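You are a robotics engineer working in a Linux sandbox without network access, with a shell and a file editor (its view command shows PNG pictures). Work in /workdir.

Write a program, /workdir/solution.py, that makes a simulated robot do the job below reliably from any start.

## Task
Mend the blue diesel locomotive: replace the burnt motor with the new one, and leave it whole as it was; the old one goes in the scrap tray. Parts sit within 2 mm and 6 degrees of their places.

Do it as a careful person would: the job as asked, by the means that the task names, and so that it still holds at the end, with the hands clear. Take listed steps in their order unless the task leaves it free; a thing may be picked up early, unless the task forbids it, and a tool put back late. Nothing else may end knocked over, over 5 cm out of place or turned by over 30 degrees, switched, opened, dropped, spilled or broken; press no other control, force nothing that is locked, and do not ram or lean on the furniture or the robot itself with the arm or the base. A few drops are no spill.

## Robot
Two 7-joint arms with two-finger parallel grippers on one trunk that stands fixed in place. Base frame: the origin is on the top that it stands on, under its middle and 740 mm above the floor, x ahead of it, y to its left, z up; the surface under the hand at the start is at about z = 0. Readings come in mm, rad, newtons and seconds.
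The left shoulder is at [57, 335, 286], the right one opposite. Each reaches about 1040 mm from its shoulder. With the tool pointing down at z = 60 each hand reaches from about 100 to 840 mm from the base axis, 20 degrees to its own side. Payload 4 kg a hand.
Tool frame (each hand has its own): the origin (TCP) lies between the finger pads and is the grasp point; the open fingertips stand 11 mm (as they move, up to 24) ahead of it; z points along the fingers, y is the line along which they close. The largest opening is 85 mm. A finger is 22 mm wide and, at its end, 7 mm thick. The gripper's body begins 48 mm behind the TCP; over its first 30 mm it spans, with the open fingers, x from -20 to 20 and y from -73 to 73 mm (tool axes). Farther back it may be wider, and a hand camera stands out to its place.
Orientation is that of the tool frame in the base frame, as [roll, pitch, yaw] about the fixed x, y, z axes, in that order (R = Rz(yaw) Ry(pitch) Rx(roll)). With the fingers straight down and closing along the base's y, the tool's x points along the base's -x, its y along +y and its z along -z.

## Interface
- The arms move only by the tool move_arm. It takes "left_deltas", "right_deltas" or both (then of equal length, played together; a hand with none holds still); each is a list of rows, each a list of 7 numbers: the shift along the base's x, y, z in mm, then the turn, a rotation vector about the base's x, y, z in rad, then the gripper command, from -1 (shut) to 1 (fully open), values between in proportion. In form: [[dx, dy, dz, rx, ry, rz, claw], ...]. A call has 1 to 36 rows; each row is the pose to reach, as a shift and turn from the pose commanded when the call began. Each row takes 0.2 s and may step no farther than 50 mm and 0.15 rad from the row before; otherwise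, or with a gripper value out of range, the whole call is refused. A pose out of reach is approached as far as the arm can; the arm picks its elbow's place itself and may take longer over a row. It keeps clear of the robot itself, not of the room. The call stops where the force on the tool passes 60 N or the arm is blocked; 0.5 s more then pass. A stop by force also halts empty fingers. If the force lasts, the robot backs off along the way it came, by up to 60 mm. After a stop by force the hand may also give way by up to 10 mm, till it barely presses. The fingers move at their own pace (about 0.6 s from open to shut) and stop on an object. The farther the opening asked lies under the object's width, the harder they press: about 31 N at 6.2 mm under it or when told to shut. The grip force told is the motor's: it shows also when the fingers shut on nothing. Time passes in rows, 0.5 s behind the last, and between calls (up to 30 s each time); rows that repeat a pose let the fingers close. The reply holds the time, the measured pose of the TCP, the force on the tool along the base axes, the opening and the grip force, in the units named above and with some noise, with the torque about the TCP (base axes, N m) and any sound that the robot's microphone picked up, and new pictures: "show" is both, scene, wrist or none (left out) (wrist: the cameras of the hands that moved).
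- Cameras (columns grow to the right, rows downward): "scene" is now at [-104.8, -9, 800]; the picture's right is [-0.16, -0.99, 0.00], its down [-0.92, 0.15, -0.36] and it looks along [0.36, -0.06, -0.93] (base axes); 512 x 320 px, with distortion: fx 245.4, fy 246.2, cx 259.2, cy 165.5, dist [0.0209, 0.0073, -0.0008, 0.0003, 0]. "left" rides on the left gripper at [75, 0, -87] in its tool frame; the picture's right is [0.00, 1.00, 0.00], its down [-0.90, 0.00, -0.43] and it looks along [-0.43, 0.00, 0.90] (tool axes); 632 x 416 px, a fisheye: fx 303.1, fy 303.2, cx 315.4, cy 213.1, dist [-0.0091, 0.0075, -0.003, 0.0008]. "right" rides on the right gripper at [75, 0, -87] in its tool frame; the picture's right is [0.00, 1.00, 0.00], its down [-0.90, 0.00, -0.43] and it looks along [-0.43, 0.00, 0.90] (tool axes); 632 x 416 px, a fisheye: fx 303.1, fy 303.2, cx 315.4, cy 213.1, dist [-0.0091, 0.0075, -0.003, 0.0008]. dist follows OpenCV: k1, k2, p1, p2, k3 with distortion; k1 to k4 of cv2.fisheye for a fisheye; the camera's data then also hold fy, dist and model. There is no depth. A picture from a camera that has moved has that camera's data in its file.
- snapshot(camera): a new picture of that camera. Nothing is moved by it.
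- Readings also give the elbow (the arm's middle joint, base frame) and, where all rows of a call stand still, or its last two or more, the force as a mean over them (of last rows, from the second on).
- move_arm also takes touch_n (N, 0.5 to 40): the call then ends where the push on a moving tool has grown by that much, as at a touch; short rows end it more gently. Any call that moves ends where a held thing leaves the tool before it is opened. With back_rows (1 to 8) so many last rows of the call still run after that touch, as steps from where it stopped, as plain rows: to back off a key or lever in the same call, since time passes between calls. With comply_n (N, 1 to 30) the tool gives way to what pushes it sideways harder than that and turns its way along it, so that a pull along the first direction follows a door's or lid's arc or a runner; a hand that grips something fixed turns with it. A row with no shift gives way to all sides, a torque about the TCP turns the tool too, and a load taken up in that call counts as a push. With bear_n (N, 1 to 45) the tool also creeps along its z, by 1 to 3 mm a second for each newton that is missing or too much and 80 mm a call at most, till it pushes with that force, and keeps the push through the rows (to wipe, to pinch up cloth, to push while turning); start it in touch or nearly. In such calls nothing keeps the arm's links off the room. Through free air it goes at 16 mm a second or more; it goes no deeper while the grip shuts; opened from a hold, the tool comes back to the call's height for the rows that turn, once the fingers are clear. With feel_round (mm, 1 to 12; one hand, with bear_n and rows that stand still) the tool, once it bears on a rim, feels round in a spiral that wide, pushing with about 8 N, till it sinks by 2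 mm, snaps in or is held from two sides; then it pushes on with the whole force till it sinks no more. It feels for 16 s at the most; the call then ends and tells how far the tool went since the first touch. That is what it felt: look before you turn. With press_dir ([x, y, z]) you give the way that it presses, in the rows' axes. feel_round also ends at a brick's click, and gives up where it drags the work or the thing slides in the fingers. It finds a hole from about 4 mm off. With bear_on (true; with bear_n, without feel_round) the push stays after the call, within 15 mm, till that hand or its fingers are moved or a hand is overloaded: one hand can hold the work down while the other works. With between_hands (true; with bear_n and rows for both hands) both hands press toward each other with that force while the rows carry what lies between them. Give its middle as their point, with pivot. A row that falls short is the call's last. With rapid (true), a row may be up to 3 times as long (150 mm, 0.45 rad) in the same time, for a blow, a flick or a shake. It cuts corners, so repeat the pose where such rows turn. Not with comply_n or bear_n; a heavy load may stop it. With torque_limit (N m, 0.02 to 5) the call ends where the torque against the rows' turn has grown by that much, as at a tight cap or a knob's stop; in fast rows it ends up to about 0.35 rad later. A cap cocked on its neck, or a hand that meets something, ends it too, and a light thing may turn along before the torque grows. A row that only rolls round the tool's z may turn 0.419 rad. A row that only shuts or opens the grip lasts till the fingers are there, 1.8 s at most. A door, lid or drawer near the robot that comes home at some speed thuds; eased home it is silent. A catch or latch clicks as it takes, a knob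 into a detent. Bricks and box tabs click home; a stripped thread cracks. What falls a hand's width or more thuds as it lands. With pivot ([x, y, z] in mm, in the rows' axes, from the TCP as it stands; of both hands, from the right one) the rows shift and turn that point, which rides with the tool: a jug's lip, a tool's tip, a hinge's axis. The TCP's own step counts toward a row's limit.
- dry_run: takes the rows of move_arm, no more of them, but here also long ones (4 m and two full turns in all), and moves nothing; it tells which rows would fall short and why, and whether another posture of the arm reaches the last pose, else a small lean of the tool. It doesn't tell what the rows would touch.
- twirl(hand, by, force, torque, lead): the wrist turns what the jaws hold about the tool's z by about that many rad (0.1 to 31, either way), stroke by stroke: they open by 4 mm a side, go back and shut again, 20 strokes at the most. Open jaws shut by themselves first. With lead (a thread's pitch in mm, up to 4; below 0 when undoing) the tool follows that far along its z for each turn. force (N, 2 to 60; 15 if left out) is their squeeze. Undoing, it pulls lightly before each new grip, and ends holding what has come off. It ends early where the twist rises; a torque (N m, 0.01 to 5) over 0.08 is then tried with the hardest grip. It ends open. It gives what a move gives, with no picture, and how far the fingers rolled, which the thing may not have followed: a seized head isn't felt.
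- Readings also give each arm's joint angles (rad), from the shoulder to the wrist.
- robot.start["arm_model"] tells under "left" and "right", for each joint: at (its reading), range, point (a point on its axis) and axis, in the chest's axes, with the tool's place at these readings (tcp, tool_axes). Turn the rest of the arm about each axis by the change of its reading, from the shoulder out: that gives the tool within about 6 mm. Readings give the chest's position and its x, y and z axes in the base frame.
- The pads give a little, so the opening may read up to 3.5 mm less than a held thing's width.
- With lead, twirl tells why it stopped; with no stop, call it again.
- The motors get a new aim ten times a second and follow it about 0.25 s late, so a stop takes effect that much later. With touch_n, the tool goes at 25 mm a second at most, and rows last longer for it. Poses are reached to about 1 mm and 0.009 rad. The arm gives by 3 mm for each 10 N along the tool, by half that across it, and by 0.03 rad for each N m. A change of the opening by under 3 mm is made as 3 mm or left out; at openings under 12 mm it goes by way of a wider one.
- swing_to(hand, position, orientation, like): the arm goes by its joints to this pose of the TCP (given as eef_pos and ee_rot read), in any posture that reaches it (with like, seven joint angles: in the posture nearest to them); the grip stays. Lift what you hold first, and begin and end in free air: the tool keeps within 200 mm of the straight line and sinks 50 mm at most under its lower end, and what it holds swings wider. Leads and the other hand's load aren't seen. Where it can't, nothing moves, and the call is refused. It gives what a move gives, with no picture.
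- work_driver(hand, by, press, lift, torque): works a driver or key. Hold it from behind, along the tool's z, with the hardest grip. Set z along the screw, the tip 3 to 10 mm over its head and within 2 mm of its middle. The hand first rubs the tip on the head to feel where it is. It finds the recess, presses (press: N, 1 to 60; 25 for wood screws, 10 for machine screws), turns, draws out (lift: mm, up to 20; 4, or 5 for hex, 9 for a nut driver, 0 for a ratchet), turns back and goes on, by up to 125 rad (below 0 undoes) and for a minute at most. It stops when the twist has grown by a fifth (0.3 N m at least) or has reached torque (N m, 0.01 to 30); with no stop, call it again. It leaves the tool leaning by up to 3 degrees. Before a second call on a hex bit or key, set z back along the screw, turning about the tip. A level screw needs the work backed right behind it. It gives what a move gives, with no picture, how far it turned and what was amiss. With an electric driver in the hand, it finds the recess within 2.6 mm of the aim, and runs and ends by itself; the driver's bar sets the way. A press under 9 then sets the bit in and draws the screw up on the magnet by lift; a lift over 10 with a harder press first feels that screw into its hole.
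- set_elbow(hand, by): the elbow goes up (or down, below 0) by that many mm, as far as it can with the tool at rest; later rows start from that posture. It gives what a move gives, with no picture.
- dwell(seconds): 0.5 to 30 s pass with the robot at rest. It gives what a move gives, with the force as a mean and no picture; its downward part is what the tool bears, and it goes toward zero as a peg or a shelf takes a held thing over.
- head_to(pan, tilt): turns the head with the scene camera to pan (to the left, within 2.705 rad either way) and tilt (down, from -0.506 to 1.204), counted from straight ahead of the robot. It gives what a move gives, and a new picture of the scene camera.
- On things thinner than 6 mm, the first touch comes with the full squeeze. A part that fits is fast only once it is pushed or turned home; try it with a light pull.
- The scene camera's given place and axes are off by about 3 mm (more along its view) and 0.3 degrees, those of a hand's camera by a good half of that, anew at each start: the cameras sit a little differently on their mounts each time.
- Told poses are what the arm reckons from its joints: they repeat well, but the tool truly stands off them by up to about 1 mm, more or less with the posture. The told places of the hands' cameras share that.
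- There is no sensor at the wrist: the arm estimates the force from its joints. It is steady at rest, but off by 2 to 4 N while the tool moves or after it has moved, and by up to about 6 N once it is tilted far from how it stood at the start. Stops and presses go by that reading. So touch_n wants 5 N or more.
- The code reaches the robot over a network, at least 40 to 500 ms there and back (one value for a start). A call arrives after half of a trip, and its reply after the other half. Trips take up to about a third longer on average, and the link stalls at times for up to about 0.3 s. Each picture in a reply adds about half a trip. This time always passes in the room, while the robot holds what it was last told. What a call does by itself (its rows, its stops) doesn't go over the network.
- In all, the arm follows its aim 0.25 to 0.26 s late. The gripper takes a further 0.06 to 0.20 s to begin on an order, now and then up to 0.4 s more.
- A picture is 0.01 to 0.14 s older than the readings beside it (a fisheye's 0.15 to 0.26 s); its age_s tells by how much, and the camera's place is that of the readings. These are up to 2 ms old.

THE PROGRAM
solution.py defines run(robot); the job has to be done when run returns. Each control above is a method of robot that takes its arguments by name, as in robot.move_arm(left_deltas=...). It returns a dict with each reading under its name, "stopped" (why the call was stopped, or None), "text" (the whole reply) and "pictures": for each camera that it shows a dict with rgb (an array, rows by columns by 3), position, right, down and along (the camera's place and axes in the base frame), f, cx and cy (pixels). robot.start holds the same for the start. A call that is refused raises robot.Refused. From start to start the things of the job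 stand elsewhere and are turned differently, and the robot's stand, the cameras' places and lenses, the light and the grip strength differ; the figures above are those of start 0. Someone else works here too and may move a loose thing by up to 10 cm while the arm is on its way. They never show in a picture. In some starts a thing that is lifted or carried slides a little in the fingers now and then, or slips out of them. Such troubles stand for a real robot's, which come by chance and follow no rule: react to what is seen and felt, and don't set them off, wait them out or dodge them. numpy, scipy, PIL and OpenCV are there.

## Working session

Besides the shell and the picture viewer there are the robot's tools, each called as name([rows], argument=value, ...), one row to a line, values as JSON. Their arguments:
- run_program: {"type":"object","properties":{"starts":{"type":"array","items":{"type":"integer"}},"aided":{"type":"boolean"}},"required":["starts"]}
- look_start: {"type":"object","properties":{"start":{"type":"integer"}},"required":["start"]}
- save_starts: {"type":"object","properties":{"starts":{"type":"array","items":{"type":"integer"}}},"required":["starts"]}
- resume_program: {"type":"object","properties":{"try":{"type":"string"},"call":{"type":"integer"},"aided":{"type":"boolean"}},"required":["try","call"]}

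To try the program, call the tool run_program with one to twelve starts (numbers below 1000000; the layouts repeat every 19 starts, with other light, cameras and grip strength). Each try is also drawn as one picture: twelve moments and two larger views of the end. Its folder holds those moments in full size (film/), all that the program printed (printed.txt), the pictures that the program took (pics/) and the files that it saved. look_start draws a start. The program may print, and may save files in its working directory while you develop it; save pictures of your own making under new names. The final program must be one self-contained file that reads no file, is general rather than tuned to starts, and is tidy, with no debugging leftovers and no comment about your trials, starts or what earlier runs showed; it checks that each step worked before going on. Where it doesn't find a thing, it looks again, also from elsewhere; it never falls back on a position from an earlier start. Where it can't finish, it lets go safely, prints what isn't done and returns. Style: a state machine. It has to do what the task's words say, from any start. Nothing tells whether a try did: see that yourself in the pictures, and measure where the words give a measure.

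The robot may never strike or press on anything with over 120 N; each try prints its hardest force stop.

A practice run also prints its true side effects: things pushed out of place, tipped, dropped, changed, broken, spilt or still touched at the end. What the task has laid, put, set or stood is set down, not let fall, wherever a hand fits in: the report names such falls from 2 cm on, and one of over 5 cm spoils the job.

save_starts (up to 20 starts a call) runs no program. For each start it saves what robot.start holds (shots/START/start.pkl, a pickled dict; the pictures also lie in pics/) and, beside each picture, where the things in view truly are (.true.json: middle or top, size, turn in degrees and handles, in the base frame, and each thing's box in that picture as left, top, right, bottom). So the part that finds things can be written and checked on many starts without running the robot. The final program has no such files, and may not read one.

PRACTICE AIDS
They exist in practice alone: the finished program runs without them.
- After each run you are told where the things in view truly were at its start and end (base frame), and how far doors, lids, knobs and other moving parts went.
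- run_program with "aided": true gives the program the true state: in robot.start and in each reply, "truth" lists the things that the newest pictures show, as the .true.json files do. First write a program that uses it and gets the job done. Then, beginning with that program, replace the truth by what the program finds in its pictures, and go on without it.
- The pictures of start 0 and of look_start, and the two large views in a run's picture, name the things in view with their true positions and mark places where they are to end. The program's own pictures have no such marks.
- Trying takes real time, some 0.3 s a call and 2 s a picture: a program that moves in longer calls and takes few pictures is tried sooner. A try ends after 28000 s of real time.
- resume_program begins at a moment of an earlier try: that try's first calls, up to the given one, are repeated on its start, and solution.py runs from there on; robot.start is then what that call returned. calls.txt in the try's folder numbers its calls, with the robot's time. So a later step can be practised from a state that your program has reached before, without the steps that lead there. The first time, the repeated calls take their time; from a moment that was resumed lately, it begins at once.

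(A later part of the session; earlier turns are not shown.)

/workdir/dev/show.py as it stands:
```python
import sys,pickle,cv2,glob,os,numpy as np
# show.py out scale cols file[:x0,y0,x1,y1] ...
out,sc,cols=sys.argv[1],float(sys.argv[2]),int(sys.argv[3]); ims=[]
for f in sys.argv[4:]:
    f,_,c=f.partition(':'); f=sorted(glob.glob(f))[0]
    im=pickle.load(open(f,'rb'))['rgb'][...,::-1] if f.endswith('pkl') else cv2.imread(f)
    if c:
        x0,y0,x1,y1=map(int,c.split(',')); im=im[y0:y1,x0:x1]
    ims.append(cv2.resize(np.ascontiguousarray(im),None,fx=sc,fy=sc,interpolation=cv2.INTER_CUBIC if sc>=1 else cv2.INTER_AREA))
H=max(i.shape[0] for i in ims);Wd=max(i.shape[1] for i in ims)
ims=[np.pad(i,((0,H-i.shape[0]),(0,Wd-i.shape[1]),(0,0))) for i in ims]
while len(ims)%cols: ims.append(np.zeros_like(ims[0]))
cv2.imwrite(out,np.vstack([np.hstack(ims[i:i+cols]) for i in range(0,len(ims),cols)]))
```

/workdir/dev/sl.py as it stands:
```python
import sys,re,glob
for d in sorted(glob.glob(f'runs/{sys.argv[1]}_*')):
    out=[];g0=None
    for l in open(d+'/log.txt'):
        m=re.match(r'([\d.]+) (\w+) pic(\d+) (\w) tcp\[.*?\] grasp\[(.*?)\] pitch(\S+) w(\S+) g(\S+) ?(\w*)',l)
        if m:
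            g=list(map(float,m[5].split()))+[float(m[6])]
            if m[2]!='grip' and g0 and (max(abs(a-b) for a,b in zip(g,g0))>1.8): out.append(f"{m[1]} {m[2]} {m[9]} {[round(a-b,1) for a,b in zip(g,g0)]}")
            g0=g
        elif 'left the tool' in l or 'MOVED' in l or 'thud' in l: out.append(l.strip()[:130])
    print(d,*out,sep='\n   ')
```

run_program(starts=[2,12,31,33,34,35,37,39,45,46,47,49], aided=true)

```text
start 2: the program ran to its end; ended at 190 s after 103 calls; force stops 0; side effects: none; picture: runs/019_start2/film.png
truly, at the start (base frame, mm): service stand middle [358.0, -46.0, 12.0], turned -98.0 degrees; new motor middle [316.0, -337.0, 12.0], turned -78.0 degrees; diesel chassis middle [358.0, -46.0, 33.0], turned -98.0 degrees; locomotive body middle [358.0, -46.0, 47.0], turned -98.0 degrees; diesel scrap top [367.0, 191.0, 4.0], turned -103.0 degrees; locomotive leaflet middle [542.0, -120.0, 133.0], turned -86.0 degrees; spares tray middle [316.0, -337.0, 8.0], turned -78.0 degrees; scrap tray middle [367.0, 191.0, 8.0], turned -103.0 degrees
truly, at the end (base frame, mm): service stand middle [358.0, -46.0, 12.0], turned -98.0 degrees; new motor middle [358.0, -45.0, 37.0], turned -97.0 degrees; diesel chassis middle [358.0, -46.0, 33.0], turned -98.0 degrees; locomotive body middle [358.0, -46.0, 47.0], turned -98.0 degrees; burnt motor middle [367.0, 197.0, 12.0], turned -102.0 degrees; diesel scrap top [368.0, 192.0, 4.0], turned -103.0 degrees; green t-shirt middle [315.0, 594.0, 34.0], its own corners (two of the hem, then the upper outer ends) [[293.0, 564.0, 1.0], [303.0, 622.0, 1.0], [283.0, 689.0, 1.0], [359.0, 544.0, 1.0]], the middle of its top edge [320.0, 629.0, 60.0], 18% lying open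; red t-shirt middle [74.0, 616.0, 34.0], its own corners (two of the hem, then the upper outer ends) [[96.0, 646.0, 1.0], [87.0, 588.0, 1.0], [106.0, 521.0, 1.0], [31.0, 666.0, 1.0]], the middle of its top edge [70.0, 581.0, 60.0], 17% lying open; spares tray middle [316.0, -337.0, 8.0], turned -78.0 degrees
left: 0 t 190.0

start 12: the program ran to its end; ended at 228 s after 107 calls; force stops 0; side effects: none; picture: runs/019_start12/film.png
truly, at the start (base frame, mm): service stand middle [143.0, 64.0, 12.0], turned -109.0 degrees; new motor middle [211.0, -198.0, 12.0], turned -91.0 degrees; diesel chassis middle [143.0, 64.0, 33.0], turned -109.0 degrees; locomotive body middle [143.0, 64.0, 47.0], turned -109.0 degrees; diesel scrap top [213.0, 317.0, 4.0], turned -93.0 degrees; locomotive leaflet middle [411.0, 83.0, 133.0], turned -86.0 degrees; green t-shirt middle [215.0, 694.0, 34.0], its own corners (two of the hem, then the upper outer ends) [[193.0, 664.0, 1.0], [203.0, 722.0, 1.0], [183.0, 789.0, 1.0], [259.0, 644.0, 1.0]], the middle of its top edge [220.0, 729.0, 60.0], 18% lying open; scrap tray middle [213.0, 317.0, 8.0], turned -93.0 degrees; spares tray middle [211.0, -198.0, 8.0], turned -91.0 degrees
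truly, at the end (base frame, mm): service stand middle [143.0, 64.0, 12.0], turned -109.0 degrees; diesel chassis middle [143.0, 64.0, 33.0], turned -109.0 degrees; circuit board middle [143.0, 64.0, 52.0], turned -109.0 degrees; locomotive body middle [143.0, 64.0, 47.0], turned -109.0 degrees; burnt motor middle [222.0, 318.0, 12.0], turned -96.0 degrees; diesel scrap top [213.0, 317.0, 4.0], turned -93.0 degrees; green t-shirt middle [215.0, 694.0, 34.0], its own corners (two of the hem, then the upper outer ends) [[193.0, 664.0, 1.0], [203.0, 722.0, 1.0], [183.0, 789.0, 1.0], [259.0, 644.0, 1.0]], the middle of its top edge [220.0, 729.0, 60.0], 18% lying open; red t-shirt middle [-25.0, 716.0, 34.0], its own corners (two of the hem, then the upper outer ends) [[-3.0, 746.0, 1.0], [-13.0, 688.0, 1.0], [7.0, 621.0, 1.0], [-69.0, 766.0, 1.0]], the middle of its top edge [-30.0, 681.0, 60.0], 17% lying open; scrap tray middle [213.0, 317.0, 8.0], turned -93.0 degrees
142.6 Setback: the circuit board doesn't show clearly from close by.
left: 0 t 227.7

start 31: the program ran to its end; ended at 234 s after 104 calls; force stops 0; side effects: none; picture: runs/019_start31/film.png
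truly, at the start (base frame, mm): service stand middle [143.0, 64.0, 12.0], turned -109.0 degrees; new motor middle [211.0, -198.0, 12.0], turned -91.0 degrees; diesel chassis middle [143.0, 64.0, 33.0], turned -109.0 degrees; locomotive body middle [143.0, 64.0, 47.0], turned -109.0 degrees; diesel scrap top [213.0, 317.0, 4.0], turned -93.0 degrees; locomotive leaflet middle [411.0, 83.0, 133.0], turned -86.0 degrees; spares tray middle [211.0, -198.0, 8.0], turned -91.0 degrees; scrap tray middle [213.0, 317.0, 8.0], turned -93.0 degrees
truly, at the end (base frame, mm): service stand middle [144.0, 64.0, 12.0], turned -109.0 degrees; locomotive body middle [144.0, 64.0, 47.0], turned -109.0 degrees; burnt motor middle [219.0, 325.0, 12.0], turned -96.0 degrees; diesel scrap top [213.0, 318.0, 4.0], turned -93.0 degrees; green t-shirt middle [215.0, 694.0, 34.0], its own corners (two of the hem, then the upper outer ends) [[193.0, 664.0, 1.0], [203.0, 722.0, 1.0], [183.0, 789.0, 1.0], [259.0, 644.0, 1.0]], the middle of its top edge [220.0, 729.0, 60.0], 18% lying open; red t-shirt middle [-25.0, 716.0, 34.0], its own corners (two of the hem, then the upper outer ends) [[-3.0, 746.0, 1.0], [-13.0, 688.0, 1.0], [7.0, 621.0, 1.0], [-69.0, 766.0, 1.0]], the middle of its top edge [-30.0, 681.0, 60.0], 17% lying open; scrap tray middle [213.0, 318.0, 8.0], turned -93.0 degrees
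left: 0 t 234.0

start 33: the program ran to its end; ended at 187 s after 101 calls; force stops 0; side effects: none; picture: runs/019_start33/film.png
truly, at the start (base frame, mm): service stand middle [320.0, 12.0, 12.0], turned -81.0 degrees; new motor middle [322.0, -257.0, 12.0], turned -87.0 degrees; diesel chassis middle [320.0, 12.0, 33.0], turned -81.0 degrees; locomotive body middle [320.0, 12.0, 47.0], turned -81.0 degrees; diesel scrap top [308.0, 237.0, 4.0], turned -98.0 degrees; locomotive leaflet middle [552.0, 117.0, 133.0], turned -108.0 degrees; spares tray middle [322.0, -257.0, 8.0], turned -87.0 degrees; scrap tray middle [308.0, 237.0, 8.0], turned -98.0 degrees
truly, at the end (base frame, mm): service stand middle [320.0, 12.0, 12.0], turned -81.0 degrees; new motor middle [320.0, 12.0, 37.0], turned -81.0 degrees; diesel chassis middle [320.0, 12.0, 33.0], turned -81.0 degrees; locomotive body middle [320.0, 12.0, 47.0], turned -81.0 degrees; burnt motor middle [309.0, 242.0, 12.0], turned -96.0 degrees; diesel scrap top [308.0, 237.0, 4.0], turned -98.0 degrees; green t-shirt middle [315.0, 644.0, 34.0], its own corners (two of the hem, then the upper outer ends) [[293.0, 614.0, 1.0], [303.0, 672.0, 1.0], [283.0, 739.0, 1.0], [359.0, 594.0, 1.0]], the middle of its top edge [320.0, 679.0, 60.0], 18% lying open; red t-shirt middle [74.0, 666.0, 34.0], its own corners (two of the hem, then the upper outer ends) [[96.0, 696.0, 1.0], [87.0, 638.0, 1.0], [106.0, 571.0, 1.0], [31.0, 716.0, 1.0]], the middle of its top edge [70.0, 631.0, 60.0], 17% lying open; spares tray middle [322.0, -257.0, 8.0], turned -87.0 degrees
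left: 0 t 187.4

start 34: the program ran to its end; ended at 246 s after 137 calls; force stops 0; side effects: none; picture: runs/019_start34/film.png
truly, at the start (base frame, mm): service stand middle [262.0, 25.0, 12.0], turned -114.0 degrees; new motor middle [314.0, -290.0, 12.0], turned -84.0 degrees; diesel chassis middle [262.0, 25.0, 33.0], turned -114.0 degrees; locomotive body middle [262.0, 25.0, 47.0], turned -114.0 degrees; diesel scrap top [338.0, 271.0, 4.0], turned -93.0 degrees; locomotive leaflet middle [532.0, 130.0, 133.0], turned -86.0 degrees; scrap tray middle [338.0, 271.0, 8.0], turned -93.0 degrees; spares tray middle [314.0, -290.0, 8.0], turned -84.0 degrees
truly, at the end (base frame, mm): service stand middle [262.0, 25.0, 12.0], turned -114.0 degrees; new motor middle [262.0, 25.0, 37.0], turned -113.0 degrees; diesel chassis middle [262.0, 25.0, 33.0], turned -114.0 degrees; locomotive body middle [262.0, 25.0, 47.0], turned -114.0 degrees; burnt motor middle [339.0, 279.0, 12.0], turned -93.0 degrees; diesel scrap top [338.0, 271.0, 4.0], turned -93.0 degrees; green t-shirt middle [315.0, 644.0, 34.0], its own corners (two of the hem, then the upper outer ends) [[293.0, 614.0, 1.0], [303.0, 672.0, 1.0], [283.0, 739.0, 1.0], [359.0, 594.0, 1.0]], the middle of its top edge [320.0, 679.0, 60.0], 18% lying open; red t-shirt middle [75.0, 666.0, 34.0], its own corners (two of the hem, then the upper outer ends) [[97.0, 696.0, 1.0], [87.0, 638.0, 1.0], [107.0, 571.0, 1.0], [31.0, 716.0, 1.0]], the middle of its top edge [70.0, 631.0, 60.0], 17% lying open; spares tray middle [314.0, -289.0, 8.0], turned -85.0 degrees; scrap tray middle [338.0, 271.0, 8.0], turned -93.0 degrees
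99.3 Setback: the new motor slipped out of the fingers.
113.3 Setback: the new motor doesn't show clearly from close by.
121.4 Setback: the new motor doesn't show clearly from close by.
129.3 Setback: the new motor doesn't show clearly from close by.
185.7 Setback: the circuit board doesn't show clearly from close by.
left: 0 t 245.9

start 35: the program ran to its end; ended at 330 s after 167 calls; force stops 0; side effects: none; picture: runs/019_start35/film.png
truly, at the start (base frame, mm): service stand middle [302.0, 118.0, 12.0], turned -76.0 degrees; new motor middle [319.0, -148.0, 12.0], turned -87.0 degrees; diesel chassis middle [302.0, 118.0, 33.0], turned -76.0 degrees; locomotive body middle [302.0, 118.0, 47.0], turned -76.0 degrees; diesel scrap top [327.0, 347.0, 4.0], turned -97.0 degrees; locomotive leaflet middle [523.0, 109.0, 133.0], turned -89.0 degrees; spares tray middle [319.0, -148.0, 8.0], turned -87.0 degrees; scrap tray middle [327.0, 347.0, 8.0], turned -97.0 degrees
truly, at the end (base frame, mm): service stand middle [314.0, 120.0, 12.0], turned -76.0 degrees; new motor middle [314.0, 120.0, 37.0], turned -76.0 degrees; diesel chassis middle [314.0, 120.0, 33.0], turned -76.0 degrees; circuit board middle [314.0, 120.0, 52.0], turned -76.0 degrees; locomotive body middle [314.0, 120.0, 47.0], turned -76.0 degrees; burnt motor middle [333.0, 350.0, 12.0], turned -96.0 degrees; diesel scrap top [327.0, 347.0, 4.0], turned -97.0 degrees; green t-shirt middle [315.0, 744.0, 34.0], its own corners (two of the hem, then the upper outer ends) [[293.0, 714.0, 1.0], [302.0, 772.0, 1.0], [283.0, 839.0, 1.0], [358.0, 694.0, 1.0]], the middle of its top edge [319.0, 779.0, 60.0], 18% lying open; red t-shirt middle [74.0, 766.0, 34.0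], its own corners (two of the hem, then the upper outer ends) [[96.0, 796.0, 1.0], [87.0, 738.0, 1.0], [106.0, 671.0, 1.0], [31.0, 816.0, 1.0]], the middle of its top edge [70.0, 731.0, 60.0], 17% lying open; scrap tray middle [327.0, 347.0, 8.0], turned -97.0 degrees
141.0 Setback: the circuit board doesn't show clearly from close by.
165.0 Setback: the body leaves no room to take the circuit board.
213.7 Setback: the circuit board slipped out of the fingers.
301.5 Setback: the body stands 19.8 mm above its seat.
left: 0 t 329.4

start 37: the program ran to its end; ended at 200 s after 102 calls; force stops 0; side effects: none; picture: runs/019_start37/film.png
truly, at the start (base frame, mm): service stand middle [226.0, 94.0, 12.0], turned -114.0 degrees; new motor middle [267.0, -188.0, 12.0], turned -83.0 degrees; diesel chassis middle [226.0, 94.0, 33.0], turned -114.0 degrees; locomotive body middle [226.0, 94.0, 47.0], turned -114.0 degrees; diesel scrap top [303.0, 325.0, 4.0], turned -75.0 degrees; locomotive leaflet middle [502.0, 28.0, 133.0], turned -94.0 degrees; spares tray middle [267.0, -188.0, 8.0], turned -83.0 degrees; scrap tray middle [303.0, 325.0, 8.0], turned -75.0 degrees; green t-shirt middle [265.0, 744.0, 34.0], its own corners (two of the hem, then the upper outer ends) [[243.0, 714.0, 1.0], [252.0, 772.0, 1.0], [233.0, 839.0, 1.0], [308.0, 694.0, 1.0]], the middle of its top edge [269.0, 779.0, 60.0], 18% lying open
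truly, at the end (base frame, mm): service stand middle [226.0, 94.0, 12.0], turned -114.0 degrees; diesel chassis middle [226.0, 94.0, 33.0], turned -114.0 degrees; locomotive body middle [226.0, 94.0, 47.0], turned -114.0 degrees; burnt motor middle [307.0, 329.0, 12.0], turned -75.0 degrees; diesel scrap top [303.0, 325.0, 4.0], turned -75.0 degrees; green t-shirt middle [265.0, 744.0, 34.0], its own corners (two of the hem, then the upper outer ends) [[243.0, 714.0, 1.0], [252.0, 772.0, 1.0], [233.0, 839.0, 1.0], [308.0, 694.0, 1.0]], the middle of its top edge [269.0, 779.0, 60.0], 18% lying open; red t-shirt middle [24.0, 766.0, 34.0], its own corners (two of the hem, then the upper outer ends) [[46.0, 796.0, 1.0], [37.0, 738.0, 1.0], [56.0, 671.0, 1.0], [-19.0, 816.0, 1.0]], the middle of its top edge [20.0, 731.0, 60.0], 17% lying open; scrap tray middle [303.0, 325.0, 8.0], turned -75.0 degrees
left: 0 t 199.9

start 39: the program ran to its end; ended at 194 s after 98 calls; force stops 0; side effects: none; picture: runs/019_start39/film.png
truly, at the start (base frame, mm): service stand middle [210.0, 1.0, 12.0], turned -35.0 degrees; new motor middle [322.0, -270.0, 12.0], turned -84.0 degrees; diesel chassis middle [210.0, 1.0, 33.0], turned -35.0 degrees; locomotive body middle [210.0, 1.0, 47.0], turned -35.0 degrees; diesel scrap top [325.0, 299.0, 4.0], turned -87.0 degrees; locomotive leaflet middle [548.0, 27.0, 133.0], turned -91.0 degrees; scrap tray middle [325.0, 299.0, 8.0], turned -87.0 degrees; spares tray middle [322.0, -270.0, 8.0], turned -84.0 degrees
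truly, at the end (base frame, mm): service stand middle [210.0, 1.0, 12.0], turned -35.0 degrees; new motor middle [209.0, 1.0, 37.0], turned -35.0 degrees; diesel chassis middle [210.0, 1.0, 33.0], turned -35.0 degrees; locomotive body middle [210.0, 1.0, 47.0], turned -35.0 degrees; burnt motor middle [324.0, 302.0, 12.0], turned -87.0 degrees; diesel scrap top [325.0, 299.0, 4.0], turned -87.0 degrees; green t-shirt middle [315.0, 644.0, 34.0], its own corners (two of the hem, then the upper outer ends) [[293.0, 614.0, 1.0], [303.0, 672.0, 1.0], [283.0, 739.0, 1.0], [359.0, 594.0, 1.0]], the middle of its top edge [320.0, 679.0, 60.0], 18% lying open; red t-shirt middle [75.0, 666.0, 34.0], its own corners (two of the hem, then the upper outer ends) [[97.0, 696.0, 1.0], [87.0, 638.0, 1.0], [107.0, 571.0, 1.0], [31.0, 716.0, 1.0]], the middle of its top edge [70.0, 631.0, 60.0], 17% lying open; scrap tray middle [325.0, 299.0, 8.0], turned -87.0 degrees; spares tray middle [322.0, -270.0, 8.0], turned -84.0 degrees
left: 0 t 193.7

start 45: the program ran to its end; ended at 207 s after 104 calls; force stops 0; side effects: none; picture: runs/019_start45/film.png
truly, at the start (base frame, mm): service stand middle [321.0, -9.0, 12.0], turned -94.0 degrees; new motor middle [270.0, -250.0, 12.0], turned -90.0 degrees; diesel chassis middle [321.0, -9.0, 33.0], turned -94.0 degrees; locomotive body middle [321.0, -9.0, 47.0], turned -94.0 degrees; diesel scrap top [310.0, 233.0, 4.0], turned -94.0 degrees; locomotive leaflet middle [520.0, 14.0, 133.0], turned -100.0 degrees; spares tray middle [270.0, -250.0, 8.0], turned -90.0 degrees; scrap tray middle [310.0, 233.0, 8.0], turned -94.0 degrees
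truly, at the end (base frame, mm): service stand middle [321.0, -9.0, 12.0], turned -94.0 degrees; new motor middle [321.0, -9.0, 37.0], turned -94.0 degrees; diesel chassis middle [321.0, -9.0, 33.0], turned -94.0 degrees; circuit board middle [321.0, -9.0, 52.0], turned -94.0 degrees; locomotive body middle [321.0, -9.0, 47.0], turned -94.0 degrees; burnt motor middle [312.0, 241.0, 12.0], turned -97.0 degrees; diesel scrap top [310.0, 233.0, 4.0], turned -94.0 degrees; green t-shirt middle [265.0, 644.0, 34.0], its own corners (two of the hem, then the upper outer ends) [[243.0, 614.0, 1.0], [253.0, 672.0, 1.0], [233.0, 739.0, 1.0], [309.0, 594.0, 1.0]], the middle of its top edge [270.0, 679.0, 60.0], 18% lying open; red t-shirt middle [24.0, 666.0, 34.0], its own corners (two of the hem, then the upper outer ends) [[46.0, 696.0, 1.0], [37.0, 638.0, 1.0], [56.0, 571.0, 1.0], [-19.0, 716.0, 1.0]], the middle of its top edge [20.0, 631.0, 60.0], 17% lying open; spares tray middle [270.0, -250.0, 8.0], turned -90.0 degrees
left: 0 t 206.8

start 46: the program ran to its end; ended at 203 s after 104 calls; force stops 0; side effects: none; picture: runs/019_start46/film.png
truly, at the start (base frame, mm): service stand middle [239.0, -62.0, 12.0], turned -80.0 degrees; new motor middle [219.0, -317.0, 12.0], turned -84.0 degrees; diesel chassis middle [239.0, -62.0, 33.0], turned -80.0 degrees; locomotive body middle [239.0, -62.0, 47.0], turned -80.0 degrees; diesel scrap top [230.0, 202.0, 4.0], turned -110.0 degrees; locomotive leaflet middle [465.0, -39.0, 133.0], turned -102.0 degrees; spares tray middle [219.0, -317.0, 8.0], turned -84.0 degrees; scrap tray middle [230.0, 202.0, 8.0], turned -110.0 degrees
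truly, at the end (base frame, mm): service stand middle [239.0, -62.0, 12.0], turned -80.0 degrees; diesel chassis middle [239.0, -62.0, 33.0], turned -80.0 degrees; locomotive body middle [239.0, -62.0, 47.0], turned -81.0 degrees; burnt motor middle [232.0, 210.0, 12.0], turned -111.0 degrees; diesel scrap top [230.0, 202.0, 4.0], turned -110.0 degrees; green t-shirt middle [215.0, 594.0, 34.0], its own corners (two of the hem, then the upper outer ends) [[193.0, 564.0, 1.0], [203.0, 622.0, 1.0], [183.0, 689.0, 1.0], [259.0, 544.0, 1.0]], the middle of its top edge [220.0, 629.0, 60.0], 18% lying open; red t-shirt middle [-26.0, 616.0, 34.0], its own corners (two of the hem, then the upper outer ends) [[-4.0, 646.0, 1.0], [-13.0, 588.0, 1.0], [6.0, 521.0, 1.0], [-69.0, 666.0, 1.0]], the middle of its top edge [-30.0, 581.0, 60.0], 17% lying open; spares tray middle [219.0, -317.0, 8.0], turned -84.0 degrees
left: 0 t 203.3

start 47: the program ran to its end; ended at 203 s after 100 calls; force stops 0; side effects: none; picture: runs/019_start47/film.png
truly, at the start (base frame, mm): service stand middle [289.0, 19.0, 12.0], turned -142.0 degrees; new motor middle [317.0, -255.0, 12.0], turned -91.0 degrees; diesel chassis middle [289.0, 19.0, 33.0], turned -142.0 degrees; locomotive body middle [289.0, 19.0, 47.0], turned -142.0 degrees; diesel scrap top [317.0, 278.0, 4.0], turned -80.0 degrees; locomotive leaflet middle [569.0, 14.0, 133.0], turned -93.0 degrees; scrap tray middle [317.0, 278.0, 8.0], turned -80.0 degrees; spares tray middle [317.0, -255.0, 8.0], turned -91.0 degrees
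truly, at the end (base frame, mm): service stand middle [289.0, 19.0, 12.0], turned -142.0 degrees; new motor middle [290.0, 19.0, 37.0], turned -142.0 degrees; diesel chassis middle [289.0, 19.0, 33.0], turned -142.0 degrees; locomotive body middle [289.0, 19.0, 47.0], turned -142.0 degrees; burnt motor middle [321.0, 286.0, 12.0], turned -78.0 degrees; diesel scrap top [317.0, 278.0, 4.0], turned -80.0 degrees; green t-shirt middle [315.0, 644.0, 34.0], its own corners (two of the hem, then the upper outer ends) [[293.0, 614.0, 1.0], [303.0, 672.0, 1.0], [283.0, 739.0, 1.0], [359.0, 594.0, 1.0]], the middle of its top edge [320.0, 679.0, 60.0], 18% lying open; red t-shirt middle [74.0, 666.0, 34.0], its own corners (two of the hem, then the upper outer ends) [[96.0, 696.0, 1.0], [87.0, 638.0, 1.0], [106.0, 571.0, 1.0], [31.0, 716.0, 1.0]], the middle of its top edge [70.0, 631.0, 60.0], 17% lying open; scrap tray middle [317.0, 278.0, 8.0], turned -80.0 degrees; spares tray middle [317.0, -255.0, 8.0], turned -91.0 degrees
left: 0 t 202.5

start 49: the program ran to its end; ended at 201 s after 105 calls; force stops 0; side effects: none; picture: runs/019_start49/film.png
truly, at the start (base frame, mm): service stand middle [290.0, 0.0, 12.0], turned -72.0 degrees; new motor middle [266.0, -246.0, 12.0], turned -97.0 degrees; diesel chassis middle [290.0, 0.0, 33.0], turned -72.0 degrees; locomotive body middle [290.0, 0.0, 47.0], turned -72.0 degrees; diesel scrap top [215.0, 241.0, 4.0], turned -97.0 degrees; locomotive leaflet middle [509.0, 8.0, 133.0], turned -81.0 degrees; spares tray middle [266.0, -246.0, 8.0], turned -97.0 degrees; scrap tray middle [215.0, 241.0, 8.0], turned -97.0 degrees
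truly, at the end (base frame, mm): service stand middle [290.0, 0.0, 12.0], turned -72.0 degrees; diesel chassis middle [290.0, 0.0, 33.0], turned -72.0 degrees; locomotive body middle [290.0, 0.0, 47.0], turned -72.0 degrees; burnt motor middle [216.0, 239.0, 12.0], turned -96.0 degrees; diesel scrap top [215.0, 241.0, 4.0], turned -97.0 degrees; green t-shirt middle [265.0, 644.0, 34.0], its own corners (two of the hem, then the upper outer ends) [[243.0, 614.0, 1.0], [253.0, 672.0, 1.0], [233.0, 739.0, 1.0], [309.0, 594.0, 1.0]], the middle of its top edge [270.0, 679.0, 60.0], 18% lying open; red t-shirt middle [25.0, 666.0, 34.0], its own corners (two of the hem, then the upper outer ends) [[47.0, 696.0, 1.0], [37.0, 638.0, 1.0], [57.0, 571.0, 1.0], [-19.0, 716.0, 1.0]], the middle of its top edge [20.0, 631.0, 60.0], 17% lying open; spares tray middle [266.0, -246.0, 8.0], turned -97.0 degrees
left: 0 t 201.1
```

```bash
cd /workdir; python3 dev/sl.py 019; grep -B4 -A5 "show clearly" runs/019_start12/log.txt | cut -c1-190; echo; sed -n '/^9[0-9].* grip/,/^16/p' runs/019_start34/log.txt | cut -c1-170 | head -48
```

```text
runs/019_start12
   MOVED 142.6 [ 349. -289.    5.] -109.0 -> circuit board [ 332. -384.    5.] -109.0 0
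   176.4 carry_to_seat circuit [0.1, 0.0, 2.1, -0.5]
runs/019_start2
   146.8 insert circuit [-0.1, 0.1, 1.8, -0.2]
runs/019_start31
runs/019_start33
   135.7 lift circuit [0.1, -0.2, 2.1, -0.3]
   139.9 carry_to_seat circuit [-0.2, 0.0, 2.4, -0.6]
runs/019_start34
   32.8 lift body [0.7, -0.2, 6.7, 0.2]
   99.3 move_arm ['stopped in row 6 (right hand): the held thing left the tool; the commanded pose is now the measured one']
   145.2 lift new [-2.8, -0.1, 2.5, -0.8]
   MOVED 153.4 [ 453. -197.   13.] -101.0 -> new motor [ 453. -198.    8.] -101.0 0
   MOVED 185.7 [157.  89.   5.] -94.0 -> circuit board [151.  34.   5.] -94.0 0
   226.1 carry_to_seat body [-0.1, 0.1, 5.6, 0.1]
runs/019_start35
   MOVED 141.0 [182. -98.   5.] -56.0 -> circuit board [154. -11.   5.] -56.0 0
   213.7 move_arm ['stopped in row 8 (right hand): the held thing left the tool; the commanded pose is now the measured one']
   284.7 carry_to_seat body [-1.4, -0.5, 11.7, 0.2]
   MOVED 286.2 [302. 118.  12.] -76.0 -> service stand [308. 119.  22.] -76.0 18
   MOVED 286.2 [302. 118.  37.] -77.0 -> new motor [315. 121.  46.] -77.0 18
   MOVED 286.2 [302. 118.  33.] -76.0 -> diesel chassis [314. 121.  42.] -76.0 18
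   MOVED 286.2 [302. 118.  52.] -77.0 -> circuit board [320. 122.  60.] -76.0 18
   MOVED 287.4 [308. 119.  22.] -76.0 -> service stand [313. 120.  28.] -76.0 29
   MOVED 287.4 [315. 121.  46.] -77.0 -> new motor [325. 123.  49.] -76.0 29
   MOVED 287.4 [314. 121.  42.] -76.0 -> diesel chassis [322. 123.  45.] -76.0 29
   MOVED 287.4 [320. 122.  60.] -76.0 -> circuit board [331. 125.  63.] -77.0 29
   MOVED 288.5 [313. 120.  28.] -76.0 -> service stand [310. 120.  25.] -76.0 22
   MOVED 288.5 [325. 123.  49.] -76.0 -> new motor [319. 122.  47.] -76.0 22
   MOVED 288.5 [322. 123.  45.] -76.0 -> diesel chassis [317. 122.  44.] -76.0 22
   MOVED 288.5 [331. 125.  63.] -77.0 -> circuit board [325. 123.  62.] -77.0 22
   MOVED 291.8 [320. 122.  48.] -76.0 -> new motor [316. 121.  46.] -76.0 18
   MOVED 291.8 [318. 122.  44.] -76.0 -> diesel chassis [314. 121.  42.] -76.0 18
   MOVED 291.8 [325. 124.  62.] -76.0 -> circuit board [320. 122.  60.] -77.0 18
   MOVED 295.3 [308. 119.  22.] -76.0 -> service stand [306. 119.  18.] -76.0 9
   MOVED 295.3 [315. 121.  45.] -76.0 -> new motor [310. 120.  42.] -76.0 9
   MOVED 295.3 [314. 121.  41.] -76.0 -> diesel chassis [309. 120.  38.] -76.0 9
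   MOVED 295.3 [319. 122.  60.] -77.0 -> circuit board [312. 120.  57.] -76.0 9
   MOVED 297.8 [305. 119.  17.] -76.0 -> service stand [314. 120.  12.] -76.0 0
   MOVED 297.8 [308. 120.  41.] -76.0 -> new motor [314. 120.  37.] -76.0 0
   MOVED 297.8 [307. 119.  37.] -76.0 -> diesel chassis [314. 120.  33.] -76.0 0
   MOVED 297.8 [310. 120.  56.] -76.0 -> circuit board [314. 120.  52.] -76.0 0
   313.8 insert body [0.2, -0.3, 6.1, -0.1]
runs/019_start37
runs/019_start39
runs/019_start45
   80.0 lift burnt [-1.3, -0.1, 2.7, -0.2]
runs/019_start46
runs/019_start47
runs/019_start49
140.8 find pic25 l tcp[ 348.2 -288.8  129.5] circuit board:err[ 0.3 -0.7 -1.8  0. ] 
   MOVED 142.6 [ 349. -289.    5.] -109.0 -> circuit board [ 332. -384.    5.] -109.0 0
      weak fit BOARD_LOOK 0.11 pic26 [ 342.8 -285.6   -1.9]
142.6 grip pic26 l tcp[ 348.6 -288.5   44.3]  
>>> Setback: the circuit board doesn't show clearly from close by.
144.1 recover pic26 l tcp[ 348.4 -288.2  105. ]  
161.9 find pic29 r tcp[ 331.3 -384.4  130.5] circuit board:err[-1.1 -0.2 -2.9 -0.4] 
166.7 grip pic30 r tcp[ 332.6 -383.    26.7] grasp[-0.1  0.  26.7] pitch-0.1 w15.9 g33.6 circuit board:err[-0.6 -0.7  0.   0.5] 
169.7 lift pic31 r tcp[ 332.9 -383.2   55. ] grasp[-0.  -0.1 25.2] pitch0.2 w15.9 g33.9 circuit board:err[-0.6 -0.4  0.8  0.1] 
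176.4 carry_to_seat pic32 r tcp[136.1  43.   87.7] grasp[ 0.1 -0.1 27.3] pitch-0.3 w15.9 g33.8 circuit board:err[-0.2 -0.   2.4 -0.7] chassis:err[-0.2  0.1 -0.8 -0.4] 

94.9 grip pic19 r tcp[ 314.  -291.4   31.6] grasp[ 0.3  0.  27.6] pitch0.2 w20.0 g17.5 new motor:err[ 1.  -0.2  0.  -0.4] 
97.6 lift pic20 r tcp[ 313.8 -290.8   55.1] grasp[ 0.5  0.5 27.6] pitch0.3 w20.0 g18.4 new motor:err[ 0.1  0.1  0.5 -0.4] 
    99.3 move_arm ['stopped in row 6 (right hand): the held thing left the tool; the commanded pose is now the measured one']
99.3 carry_to_seat pic21 r tcp[ 289.8 -212.1   74.6]  chassis:err[ 1.5 -0.8  0.   0.6] 
>>> Setback: the new motor slipped out of the fingers.
100.3 recover pic21 r tcp[ 289.9 -211.8  105.2]  
      weak fit NEW_LOOK 0.54 pic22 [ 302.3 -257.2    4.7]
      weak fit NEW_LOOK 0.42 pic22 [ 303.7 -250.1   19. ]
      weak fit NEW_LOOK 0.3 pic22 [ 302.  -242.2   34.7]
      weak fit NEW_LOOK 0.55 pic22 [ 326.2 -224.9   46.3]
      weak fit NEW_LOOK 0.66 pic23 [ 303.  -255.2    3.1]
      weak fit NEW_LOOK 0.57 pic23 [ 301.7 -251.    17.4]
      weak fit NEW_LOOK 0.47 pic23 [ 301.3 -246.    32.3]
      weak fit NEW_LOOK 0.4 pic23 [ 302.4 -240.8   49. ]
      weak fit NEW_LOOK 0.57 pic24 [ 302.9 -254.5    3.5]
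      weak fit NEW_LOOK 0.59 pic24 [ 303.3 -251.    15.9]
      weak fit NEW_LOOK 0.54 pic24 [ 302.8 -246.9   29.3]
      weak fit NEW_LOOK 0.41 pic24 [ 312.6 -195.4   47. ]
      weak fit NEW_LOOK 0.68 pic25 [ 302.4 -253.9    1.5]
      weak fit NEW_LOOK 0.51 pic25 [ 302.8 -251.6   16.4]
      weak fit NEW_LOOK 0.52 pic25 [ 302.7 -248.8   30.8]
      weak fit NEW_LOOK 0.47 pic25 [ 303.3 -246.    46.4]
110.5 find pic25 r tcp[ 302.7 -254.8  229.4] new motor:err[ 4.1 -0.8  1.5 -0.6] TILT14 
      weak fit NEW_LOOK 0.54 pic26 [ 302.6 -256.1    3.9]
113.3 grip pic26 r tcp[ 302.7 -253.8   82.1]  
>>> Setback: the new motor doesn't show clearly from close by.
114.3 recover pic26 r tcp[ 302.1 -253.5  105.5]  
      weak fit NEW_LOOK 0.54 pic27 [ 302.7 -255.     3.9]
      weak fit NEW_LOOK 0.54 pic27 [ 303.1 -251.4   16.5]
      weak fit NEW_LOOK 0.51 pic27 [ 303.3 -247.8   28.9]
      weak fit NEW_LOOK 0.42 pic27 [ 312.1 -195.9   46.2]
      weak fit NEW_LOOK 0.68 pic28 [ 302.3 -253.8    1.7]
      weak fit NEW_LOOK 0.57 pic28 [ 302.5 -251.9   15.9]
      weak fit NEW_LOOK 0.54 pic28 [ 302.6 -249.1   30.4]
      weak fit NEW_LOOK 0.42 pic28 [ 304.  -245.9   48.1]
117.9 find pic28 r tcp[ 302.9 -253.9  230.3] new motor:err[ 4.1 -0.9  1.7  0.1] TILT14 
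      weak fit NEW_LOOK 0.53 pic29 [ 304.4 -250.1    3.2]
121.4 grip pic29 r tcp[ 301.7 -253.    81.8]  
>>> Setback: the new motor doesn't show clearly from close by.
122.5 recover pic29 r tcp[ 301.7 -253.5  105.2]  
      weak fit NEW_LOOK 0.54 pic30 [ 302.5 -254.8    3.3]
      weak fit NEW_LOOK 0.51 pic30 [ 303.  -251.2   15.9]
      weak fit NEW_LOOK 0.55 pic30 [ 302.6 -247.    29.3]
      weak fit NEW_LOOK 0.41 pic30 [ 311.8 -195.4   46.4]
      weak fit NEW_LOOK 0.68 pic31 [ 302.9 -252.9    1.1]
      weak fit NEW_LOOK 0.7 pic31 [ 304.5 -244.3   14.6]
      weak fit NEW_LOOK 0.66 pic31 [ 304.8 -241.6   24.3]
      weak fit NEW_LOOK 0.37 pic31 [ 303.7 -246.3   47.3]
```

```bash
cd /workdir; awk '$1+0>128 || f{f=1;print}' runs/019_start35/log.txt | grep -v "weak fit.*0\.[0-5]" | cut -c1-175 | head -90
```

```text
       131.2 off [-0.2 -0.1  0.5 -0.2] F [-1.3, 0.6, 2.1] touch
131.2 insert pic23 l tcp[302.  117.5  57.7] grasp[-0.2  0.2 28.2] pitch-0.3 w20.1 g17.8 new motor:err[ 0.3 -0.2  0.5  0.3] 
133.7 leave_seated pic23 l tcp[302.9 117.2  81.5]  
>>> The new motor is in its place.
135.7 check pic24 l tcp[302.4 117.9 105. ] {'name': 'new motor', 'centre': [302.0, 118.0, 37.0], 'size': [71.0, 20.0, 16.0], 'yaw': -77.0, 'tilt': 0, 'foot_top_z': [29.0, 45.0
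      weak fit BOARD_LOOK 0.76 pic25 [181.8 -99.1  -3.6]
139.1 find pic25 l tcp[180.8 -97.3 129.6] circuit board:err[ 0.8 -0.8 -3.6 -0.1] 
   MOVED 141.0 [182. -98.   5.] -56.0 -> circuit board [154. -11.   5.] -56.0 0
141.0 grip pic26 l tcp[181.8 -98.2  44. ]  
>>> Setback: the circuit board doesn't show clearly from close by.
142.6 recover pic26 l tcp[182.3 -98.9 105. ]  
165.0 find pic32 r tcp[154.1  -9.2 130.1] body:err[-1.6 -0.5  0.5 -0.5] 
>>> Setback: the body leaves no room to take the circuit board.
166.9 recover pic32 r tcp[154.2  -9.2 130. ]  
169.1 find pic33 r tcp[181.4  95.1 129.7] body:err[-1.8 -0.4  1.  -0.5] 
174.6 grip pic34 r tcp[181.2  96.3  31.2] grasp[-0.6  0.  31.2] pitch0.4 w35.0 g37.4 body:err[-2.  -0.2 -0.  -0.5] 
177.7 lift pic35 r tcp[180.7  96.2  59. ] grasp[-0.5 -0.1 31.2] pitch0.5 w35.0 g37.9 body:err[-1.9  0.2 -0.2 -0.5] 
183.7 carry_aside pic36 r tcp[ 325.1 -336.1   59.1] grasp[-0.5 -0.1 31.2] pitch0.5 w35.0 g37.6 body:err[-1.   0.  -0.1  0.4] 
       186.8 off [ 0.4  0.5 -0.4 -0.2] F [-0.6, -0.6, -0.4] touch
189.5 set_down pic36 r tcp[ 324.4 -336.    75. ]  
>>> The body is aside.
191.7 check pic37 r tcp[ 325.8 -336.6  105.2] {'name': 'locomotive body', 'centre': [326.0, -337.0, 18.0], 'size': [214.0, 35.0, 36.0], 'yaw': -37.0, 'tilt': 0, 'foot_top_z': 
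195.4 find pic38 r tcp[153.3  -8.7 129.9] circuit board:err[-1.6  1.1  0.2 -0.1] 
202.5 grip pic39 r tcp[154.2  -8.7  26.5] grasp[-0.2  0.  26.5] pitch0.1 w16.0 g37.8 circuit board:err[-1.4  0.2  0.  -0.2] 
206.3 lift pic40 r tcp[152.9 -10.2  66.1] grasp[ 0.3  0.3 26.5] pitch0.2 w16.0 g38.4 circuit board:err[-2.4  0.4  0.6 -0.4] DETOUR
211.6 carry_aside pic41 r tcp[ 461.2 -223.8   66.4] grasp[ 0.3  0.3 26.5] pitch0.2 w16.0 g37.8 circuit board:err[-2.6  0.2 -0.1 -0.2] DETOUR
    213.7 move_arm ['stopped in row 8 (right hand): the held thing left the tool; the commanded pose is now the measured one']
       213.7 off [ 0.   0.2 18.3  0.1] F [-0.7, -0.1, 1.9] touch
213.7 set_down pic41 r tcp[ 461.  -224.2   44.8]  DETOUR
>>> Setback: the circuit board slipped out of the fingers.
216.5 recover pic41 r tcp[ 461.3 -224.1  105.5]  
217.8 find pic42 r tcp[ 460.8 -224.1  129.4] circuit board:err[-1.2 -0.   0.5 -0.3] 
225.9 grip pic43 r tcp[ 461.2 -224.4   26.8] grasp[-0.1  0.  26.1] pitch0.0 w16.0 g37.9 circuit board:err[-1.4  0.6  0.7 -0.3] 
229.0 lift pic44 r tcp[ 460.9 -224.6   66.6] grasp[ 0.4 -0.4 26.1] pitch0.1 w16.0 g37.9 circuit board:err[-1.8 -0.2  0.5 -0.4] DETOUR
230.7 carry_aside pic45 r tcp[ 469.  -216.5   65.8] grasp[ 0.4 -0.4 26.1] pitch0.1 w16.0 g37.9 circuit board:err[-1.9 -0.1  0.7 -0.4] DETOUR
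       234.5 off [0.3 0.2 0.7 0.2] F [-0.9, 0.3, 0.4] touch
237.0 set_down pic45 r tcp[ 470.  -216.7   45.2]  DETOUR
239.7 check pic46 r tcp[ 469.4 -216.2  105.4] {'name': 'circuit board', 'centre': [470.0, -218.0, 5.0], 'size': [102.0, 24.0, 10.0], 'yaw': -76.0, 'tilt': 0, 'foot_top_z': [0.
241.2 find pic47 r tcp[ 469.3 -217.2  130.1] circuit board:err[-1.5 -0.5 -0.  -0.3] 
245.8 grip pic48 r tcp[ 468.8 -216.5   27.3] grasp[ 0.   0.  27.3] pitch-0.1 w16.0 g38.3 circuit board:err[-1.5  0.3 -0.  -0.3] 
248.6 lift pic49 r tcp[ 468.3 -216.5   55.1] grasp[ 0.3 -0.2 27.3] pitch-0.0 w16.0 g37.7 circuit board:err[-1.9 -0.4 -0.2 -0.2] 
253.6 carry_to_seat pic50 r tcp[308.3  95.5  90.7] grasp[ 0.2 -0.5 27.3] pitch0.0 w16.0 g38.0 circuit board:err[-2.8 -0.5  0.4 -0.5] chassis:err[-1.6  0.1 -0.2 -0.5] 
       254.9 off [-0.2 -0.8 16.  -0. ] F [0.4, -1.3, -0.7] 
       257.3 off [-0.3  0.2  8.9  0.1] F [0.4, -1.3, -0.6] 
       258.9 off [ 0.2  0.1  1.9 -0.4] F [-1.7, 1.3, 1.6] touch
258.9 insert pic51 r tcp[301.7 119.2  76. ] grasp[ 0.2  0.  27.3] pitch0.0 w16.0 g38.1 circuit board:err[-2.4  0.4  0.7  0.1] 
       259.7 off [ 0.1  0.2  1.7 -0.4] F [-2.4, 0.8, 4.7] 
       260.5 off [-0.1  0.3  1.5 -0.3] F [-3.2, -1.0, 10.4] 
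    261.3 move_arm ['heard: snap']
       261.3 off [-0.1  0.1  0.3 -0.3] F [-3.0, -1.5, 12.7] 
       262.2 off [ 0.   0.1  0.3 -0.3] F [-1.5, 1.0, 5.2] 
262.2 press pic51 r tcp[301.6 119.3  74.4] grasp[ 0.2  0.  27.3] pitch0.0 w16.0 g37.8 circuit board:err[-1.6  0.2  0.1  0.2] 
264.4 leave_seated pic51 r tcp[301. 119.  91.]  
>>> The circuit board is in its place.
265.6 check pic52 r tcp[302.1 119.5 105. ] {'name': 'circuit board', 'centre': [302.0, 118.0, 52.0], 'size': [102.0, 24.0, 10.0], 'yaw': -77.0, 'tilt': 0, 'foot_top_z': [47.0,
269.7 find pic53 r tcp[ 325.1 -336.3  130.3] body:err[-1.2  0.5  0.3  0.4] 
276.1 grip pic54 r tcp[ 325.1 -335.3   31.5] grasp[-0.3  0.  31.5] pitch-0.2 w35.0 g38.2 body:err[-1.5 -0.5  0.   0.4] 
279.0 lift pic55 r tcp[ 324.9 -335.5   59.2] grasp[-0.2  0.1 31.5] pitch-0.2 w35.0 g37.7 body:err[-1.4  0.8 -0.3  0.2] 
284.7 carry_to_seat pic56 r tcp[257.5  86.6  99.3] grasp[-1.6 -0.4 43.2] pitch-0.0 w35.0 g37.7 body:err[-1.9  0.3  3.1 -0.3] chassis:err[-1.4  0.1  0.4 -0.4] 
   MOVED 286.2 [302. 118.  12.] -76.0 -> service stand [308. 119.  22.] -76.0 18
   MOVED 286.2 [302. 118.  37.] -77.0 -> new motor [315. 121.  46.] -77.0 18
   MOVED 286.2 [302. 118.  33.] -76.0 -> diesel chassis [314. 121.  42.] -76.0 18
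   MOVED 286.2 [302. 118.  52.] -77.0 -> circuit board [320. 122.  60.] -76.0 18
       286.2 off [ 2.6 -8.1 31.3  0. ] F [-12.1, -10.0, 12.2] 
   MOVED 287.4 [308. 119.  22.] -76.0 -> service stand [313. 120.  28.] -76.0 29
   MOVED 287.4 [315. 121.  46.] -77.0 -> new motor [325. 123.  49.] -76.0 29
   MOVED 287.4 [314. 121.  42.] -76.0 -> diesel chassis [322. 123.  45.] -76.0 29
   MOVED 287.4 [320. 122.  60.] -76.0 -> circuit board [331. 125.  63.] -77.0 29
   MOVED 288.5 [313. 120.  28.] -76.0 -> service stand [310. 120.  25.] -76.0 22
   MOVED 288.5 [325. 123.  49.] -76.0 -> new motor [319. 122.  47.] -76.0 22
   MOVED 288.5 [322. 123.  45.] -76.0 -> diesel chassis [317. 122.  44.] -76.0 22
   MOVED 288.5 [331. 125.  63.] -77.0 -> circuit board [325. 123.  62.] -77.0 22
       288.5 off [-1.7 -2.6 32.9 -0.1] F [-10.5, -8.5, 16.7] 
       289.6 off [-2.4  0.3 33.5  0. ] F [-10.4, -7.4, 17.8] 
       290.6 off [-2.4 -1.6 32.8  0.1] F [-12.9, -5.0, 20.0] 
   MOVED 291.8 [320. 122.  48.] -76.0 -> new motor [316. 121.  46.] -76.0 18
   MOVED 291.8 [318. 122.  44.] -76.0 -> diesel chassis [314. 121.  42.] -76.0 18
   MOVED 291.8 [325. 124.  62.] -76.0 -> circuit board [320. 122.  60.] -77.0 18
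       291.8 off [-2.8 -6.8 32.9  0.2] F [-8.8, -3.2, 2.7] touch
       292.6 off [-3.4 -7.  31.7  0.2] F [-8.8, -3.5, 4.3] 
       293.4 off [-3.7 -7.9 30.5  0.1] F [-10.9, -4.6, 5.9] 
       294.2 off [-4.1 -8.4 30.1  0.1] F [-11.6, -4.1, 8.3] 
   MOVED 295.3 [308. 119.  22.] -76.0 -> service stand [306. 119.  18.] -76.0 9
   MOVED 295.3 [315. 121.  45.] -76.0 -> new motor [310. 120.  42.] -76.0 9
   MOVED 295.3 [314. 121.  41.] -76.0 -> diesel chassis [309. 120.  38.] -76.0 9
   MOVED 295.3 [319. 122.  60.] -77.0 -> circuit board [312. 120.  57.] -76.0 9
       295.3 off [ -4.2 -15.4  28.6   0.2] F [-8.9, -4.5, 1.4] touch
       296.1 off [ -4.3 -16.9  27.6   0.2] F [-10.7, -2.7, 0.4] 
       296.9 off [ -4.7 -18.   26.1   0.2] F [-12.0, -4.3, 4.0] 
   MOVED 297.8 [305. 119.  17.] -76.0 -> service stand [314. 120.  12.] -76.0 0
```

```bash
cd /workdir; python3 dev/show.py /tmp/a.png 0.85 3 runs/019_start34/22_*.pkl runs/019_start34/26_*.pkl runs/019_start12/27_*.pkl runs/019_start12/28_*.pkl runs/019_start35/27_*.pkl runs/019_start35/28_*.pkl; sed -n '/^129.3/,/^16/p' runs/019_start34/log.txt | grep -v weak| cut -c1-170 | head -14
```

```text
129.3 grip pic32 r tcp[ 304.4 -244.2   81.9]  
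>>> Setback: the new motor doesn't show clearly from close by.
130.3 recover pic32 r tcp[ 304.7 -244.8  105.2]  
133.9 find pic34 r tcp[ 304.9 -244.4  230. ] new motor:err[ 5.1 -0.9  2.3 -0.2] TILT14 
142.2 grip pic35 r tcp[ 304.8 -250.4   29.1] grasp[ 0.7  0.  25.9] pitch-0.1 w20.0 g18.2 new motor:err[-0.4  0.9  2.2  0.1] TILT14 
145.2 lift pic36 r tcp[ 304.7 -249.9   66.2] grasp[-2.1 -0.1 28.4] pitch-0.9 w20.0 g18.6 new motor:err[ 3.1 -0.3 -0.2  0.3] TILT14 DETOUR
148.2 carry_aside pic37 r tcp[ 453.6 -198.1   68.4] grasp[-2.1 -0.1 28.4] pitch-0.9 w20.0 g18.6 new motor:err[ 2.5 -0.3  0.1  0.5] TILT13 DETOUR
       152.3 off [-0.3 -0.4 -3.6 -0.4] F [-0.5, 1.1, 1.2] touch
   MOVED 153.4 [ 453. -197.   13.] -101.0 -> new motor [ 453. -198.    8.] -101.0 0
154.4 set_down pic37 r tcp[ 454.1 -197.2   48.9]  DETOUR
156.6 check pic38 r tcp[ 452.7 -199.2  104.9] {'name': 'new motor', 'centre': [453.0, -198.0, 8.0], 'size': [71.0, 20.0, 16.0], 'yaw': -101.0, 'tilt': 0, 'foot_top_z': [0
158.0 find pic39 r tcp[ 452.7 -198.4  130.1] new motor:err[ 0.2 -0.4 -0.7 -0.1] 
163.9 grip pic40 r tcp[ 452.7 -198.9   28.6] grasp[-0.1  0.  28.6] pitch0.3 w20.0 g17.5 new motor:err[ 0.9 -0.1 -0.   0.2] 
```

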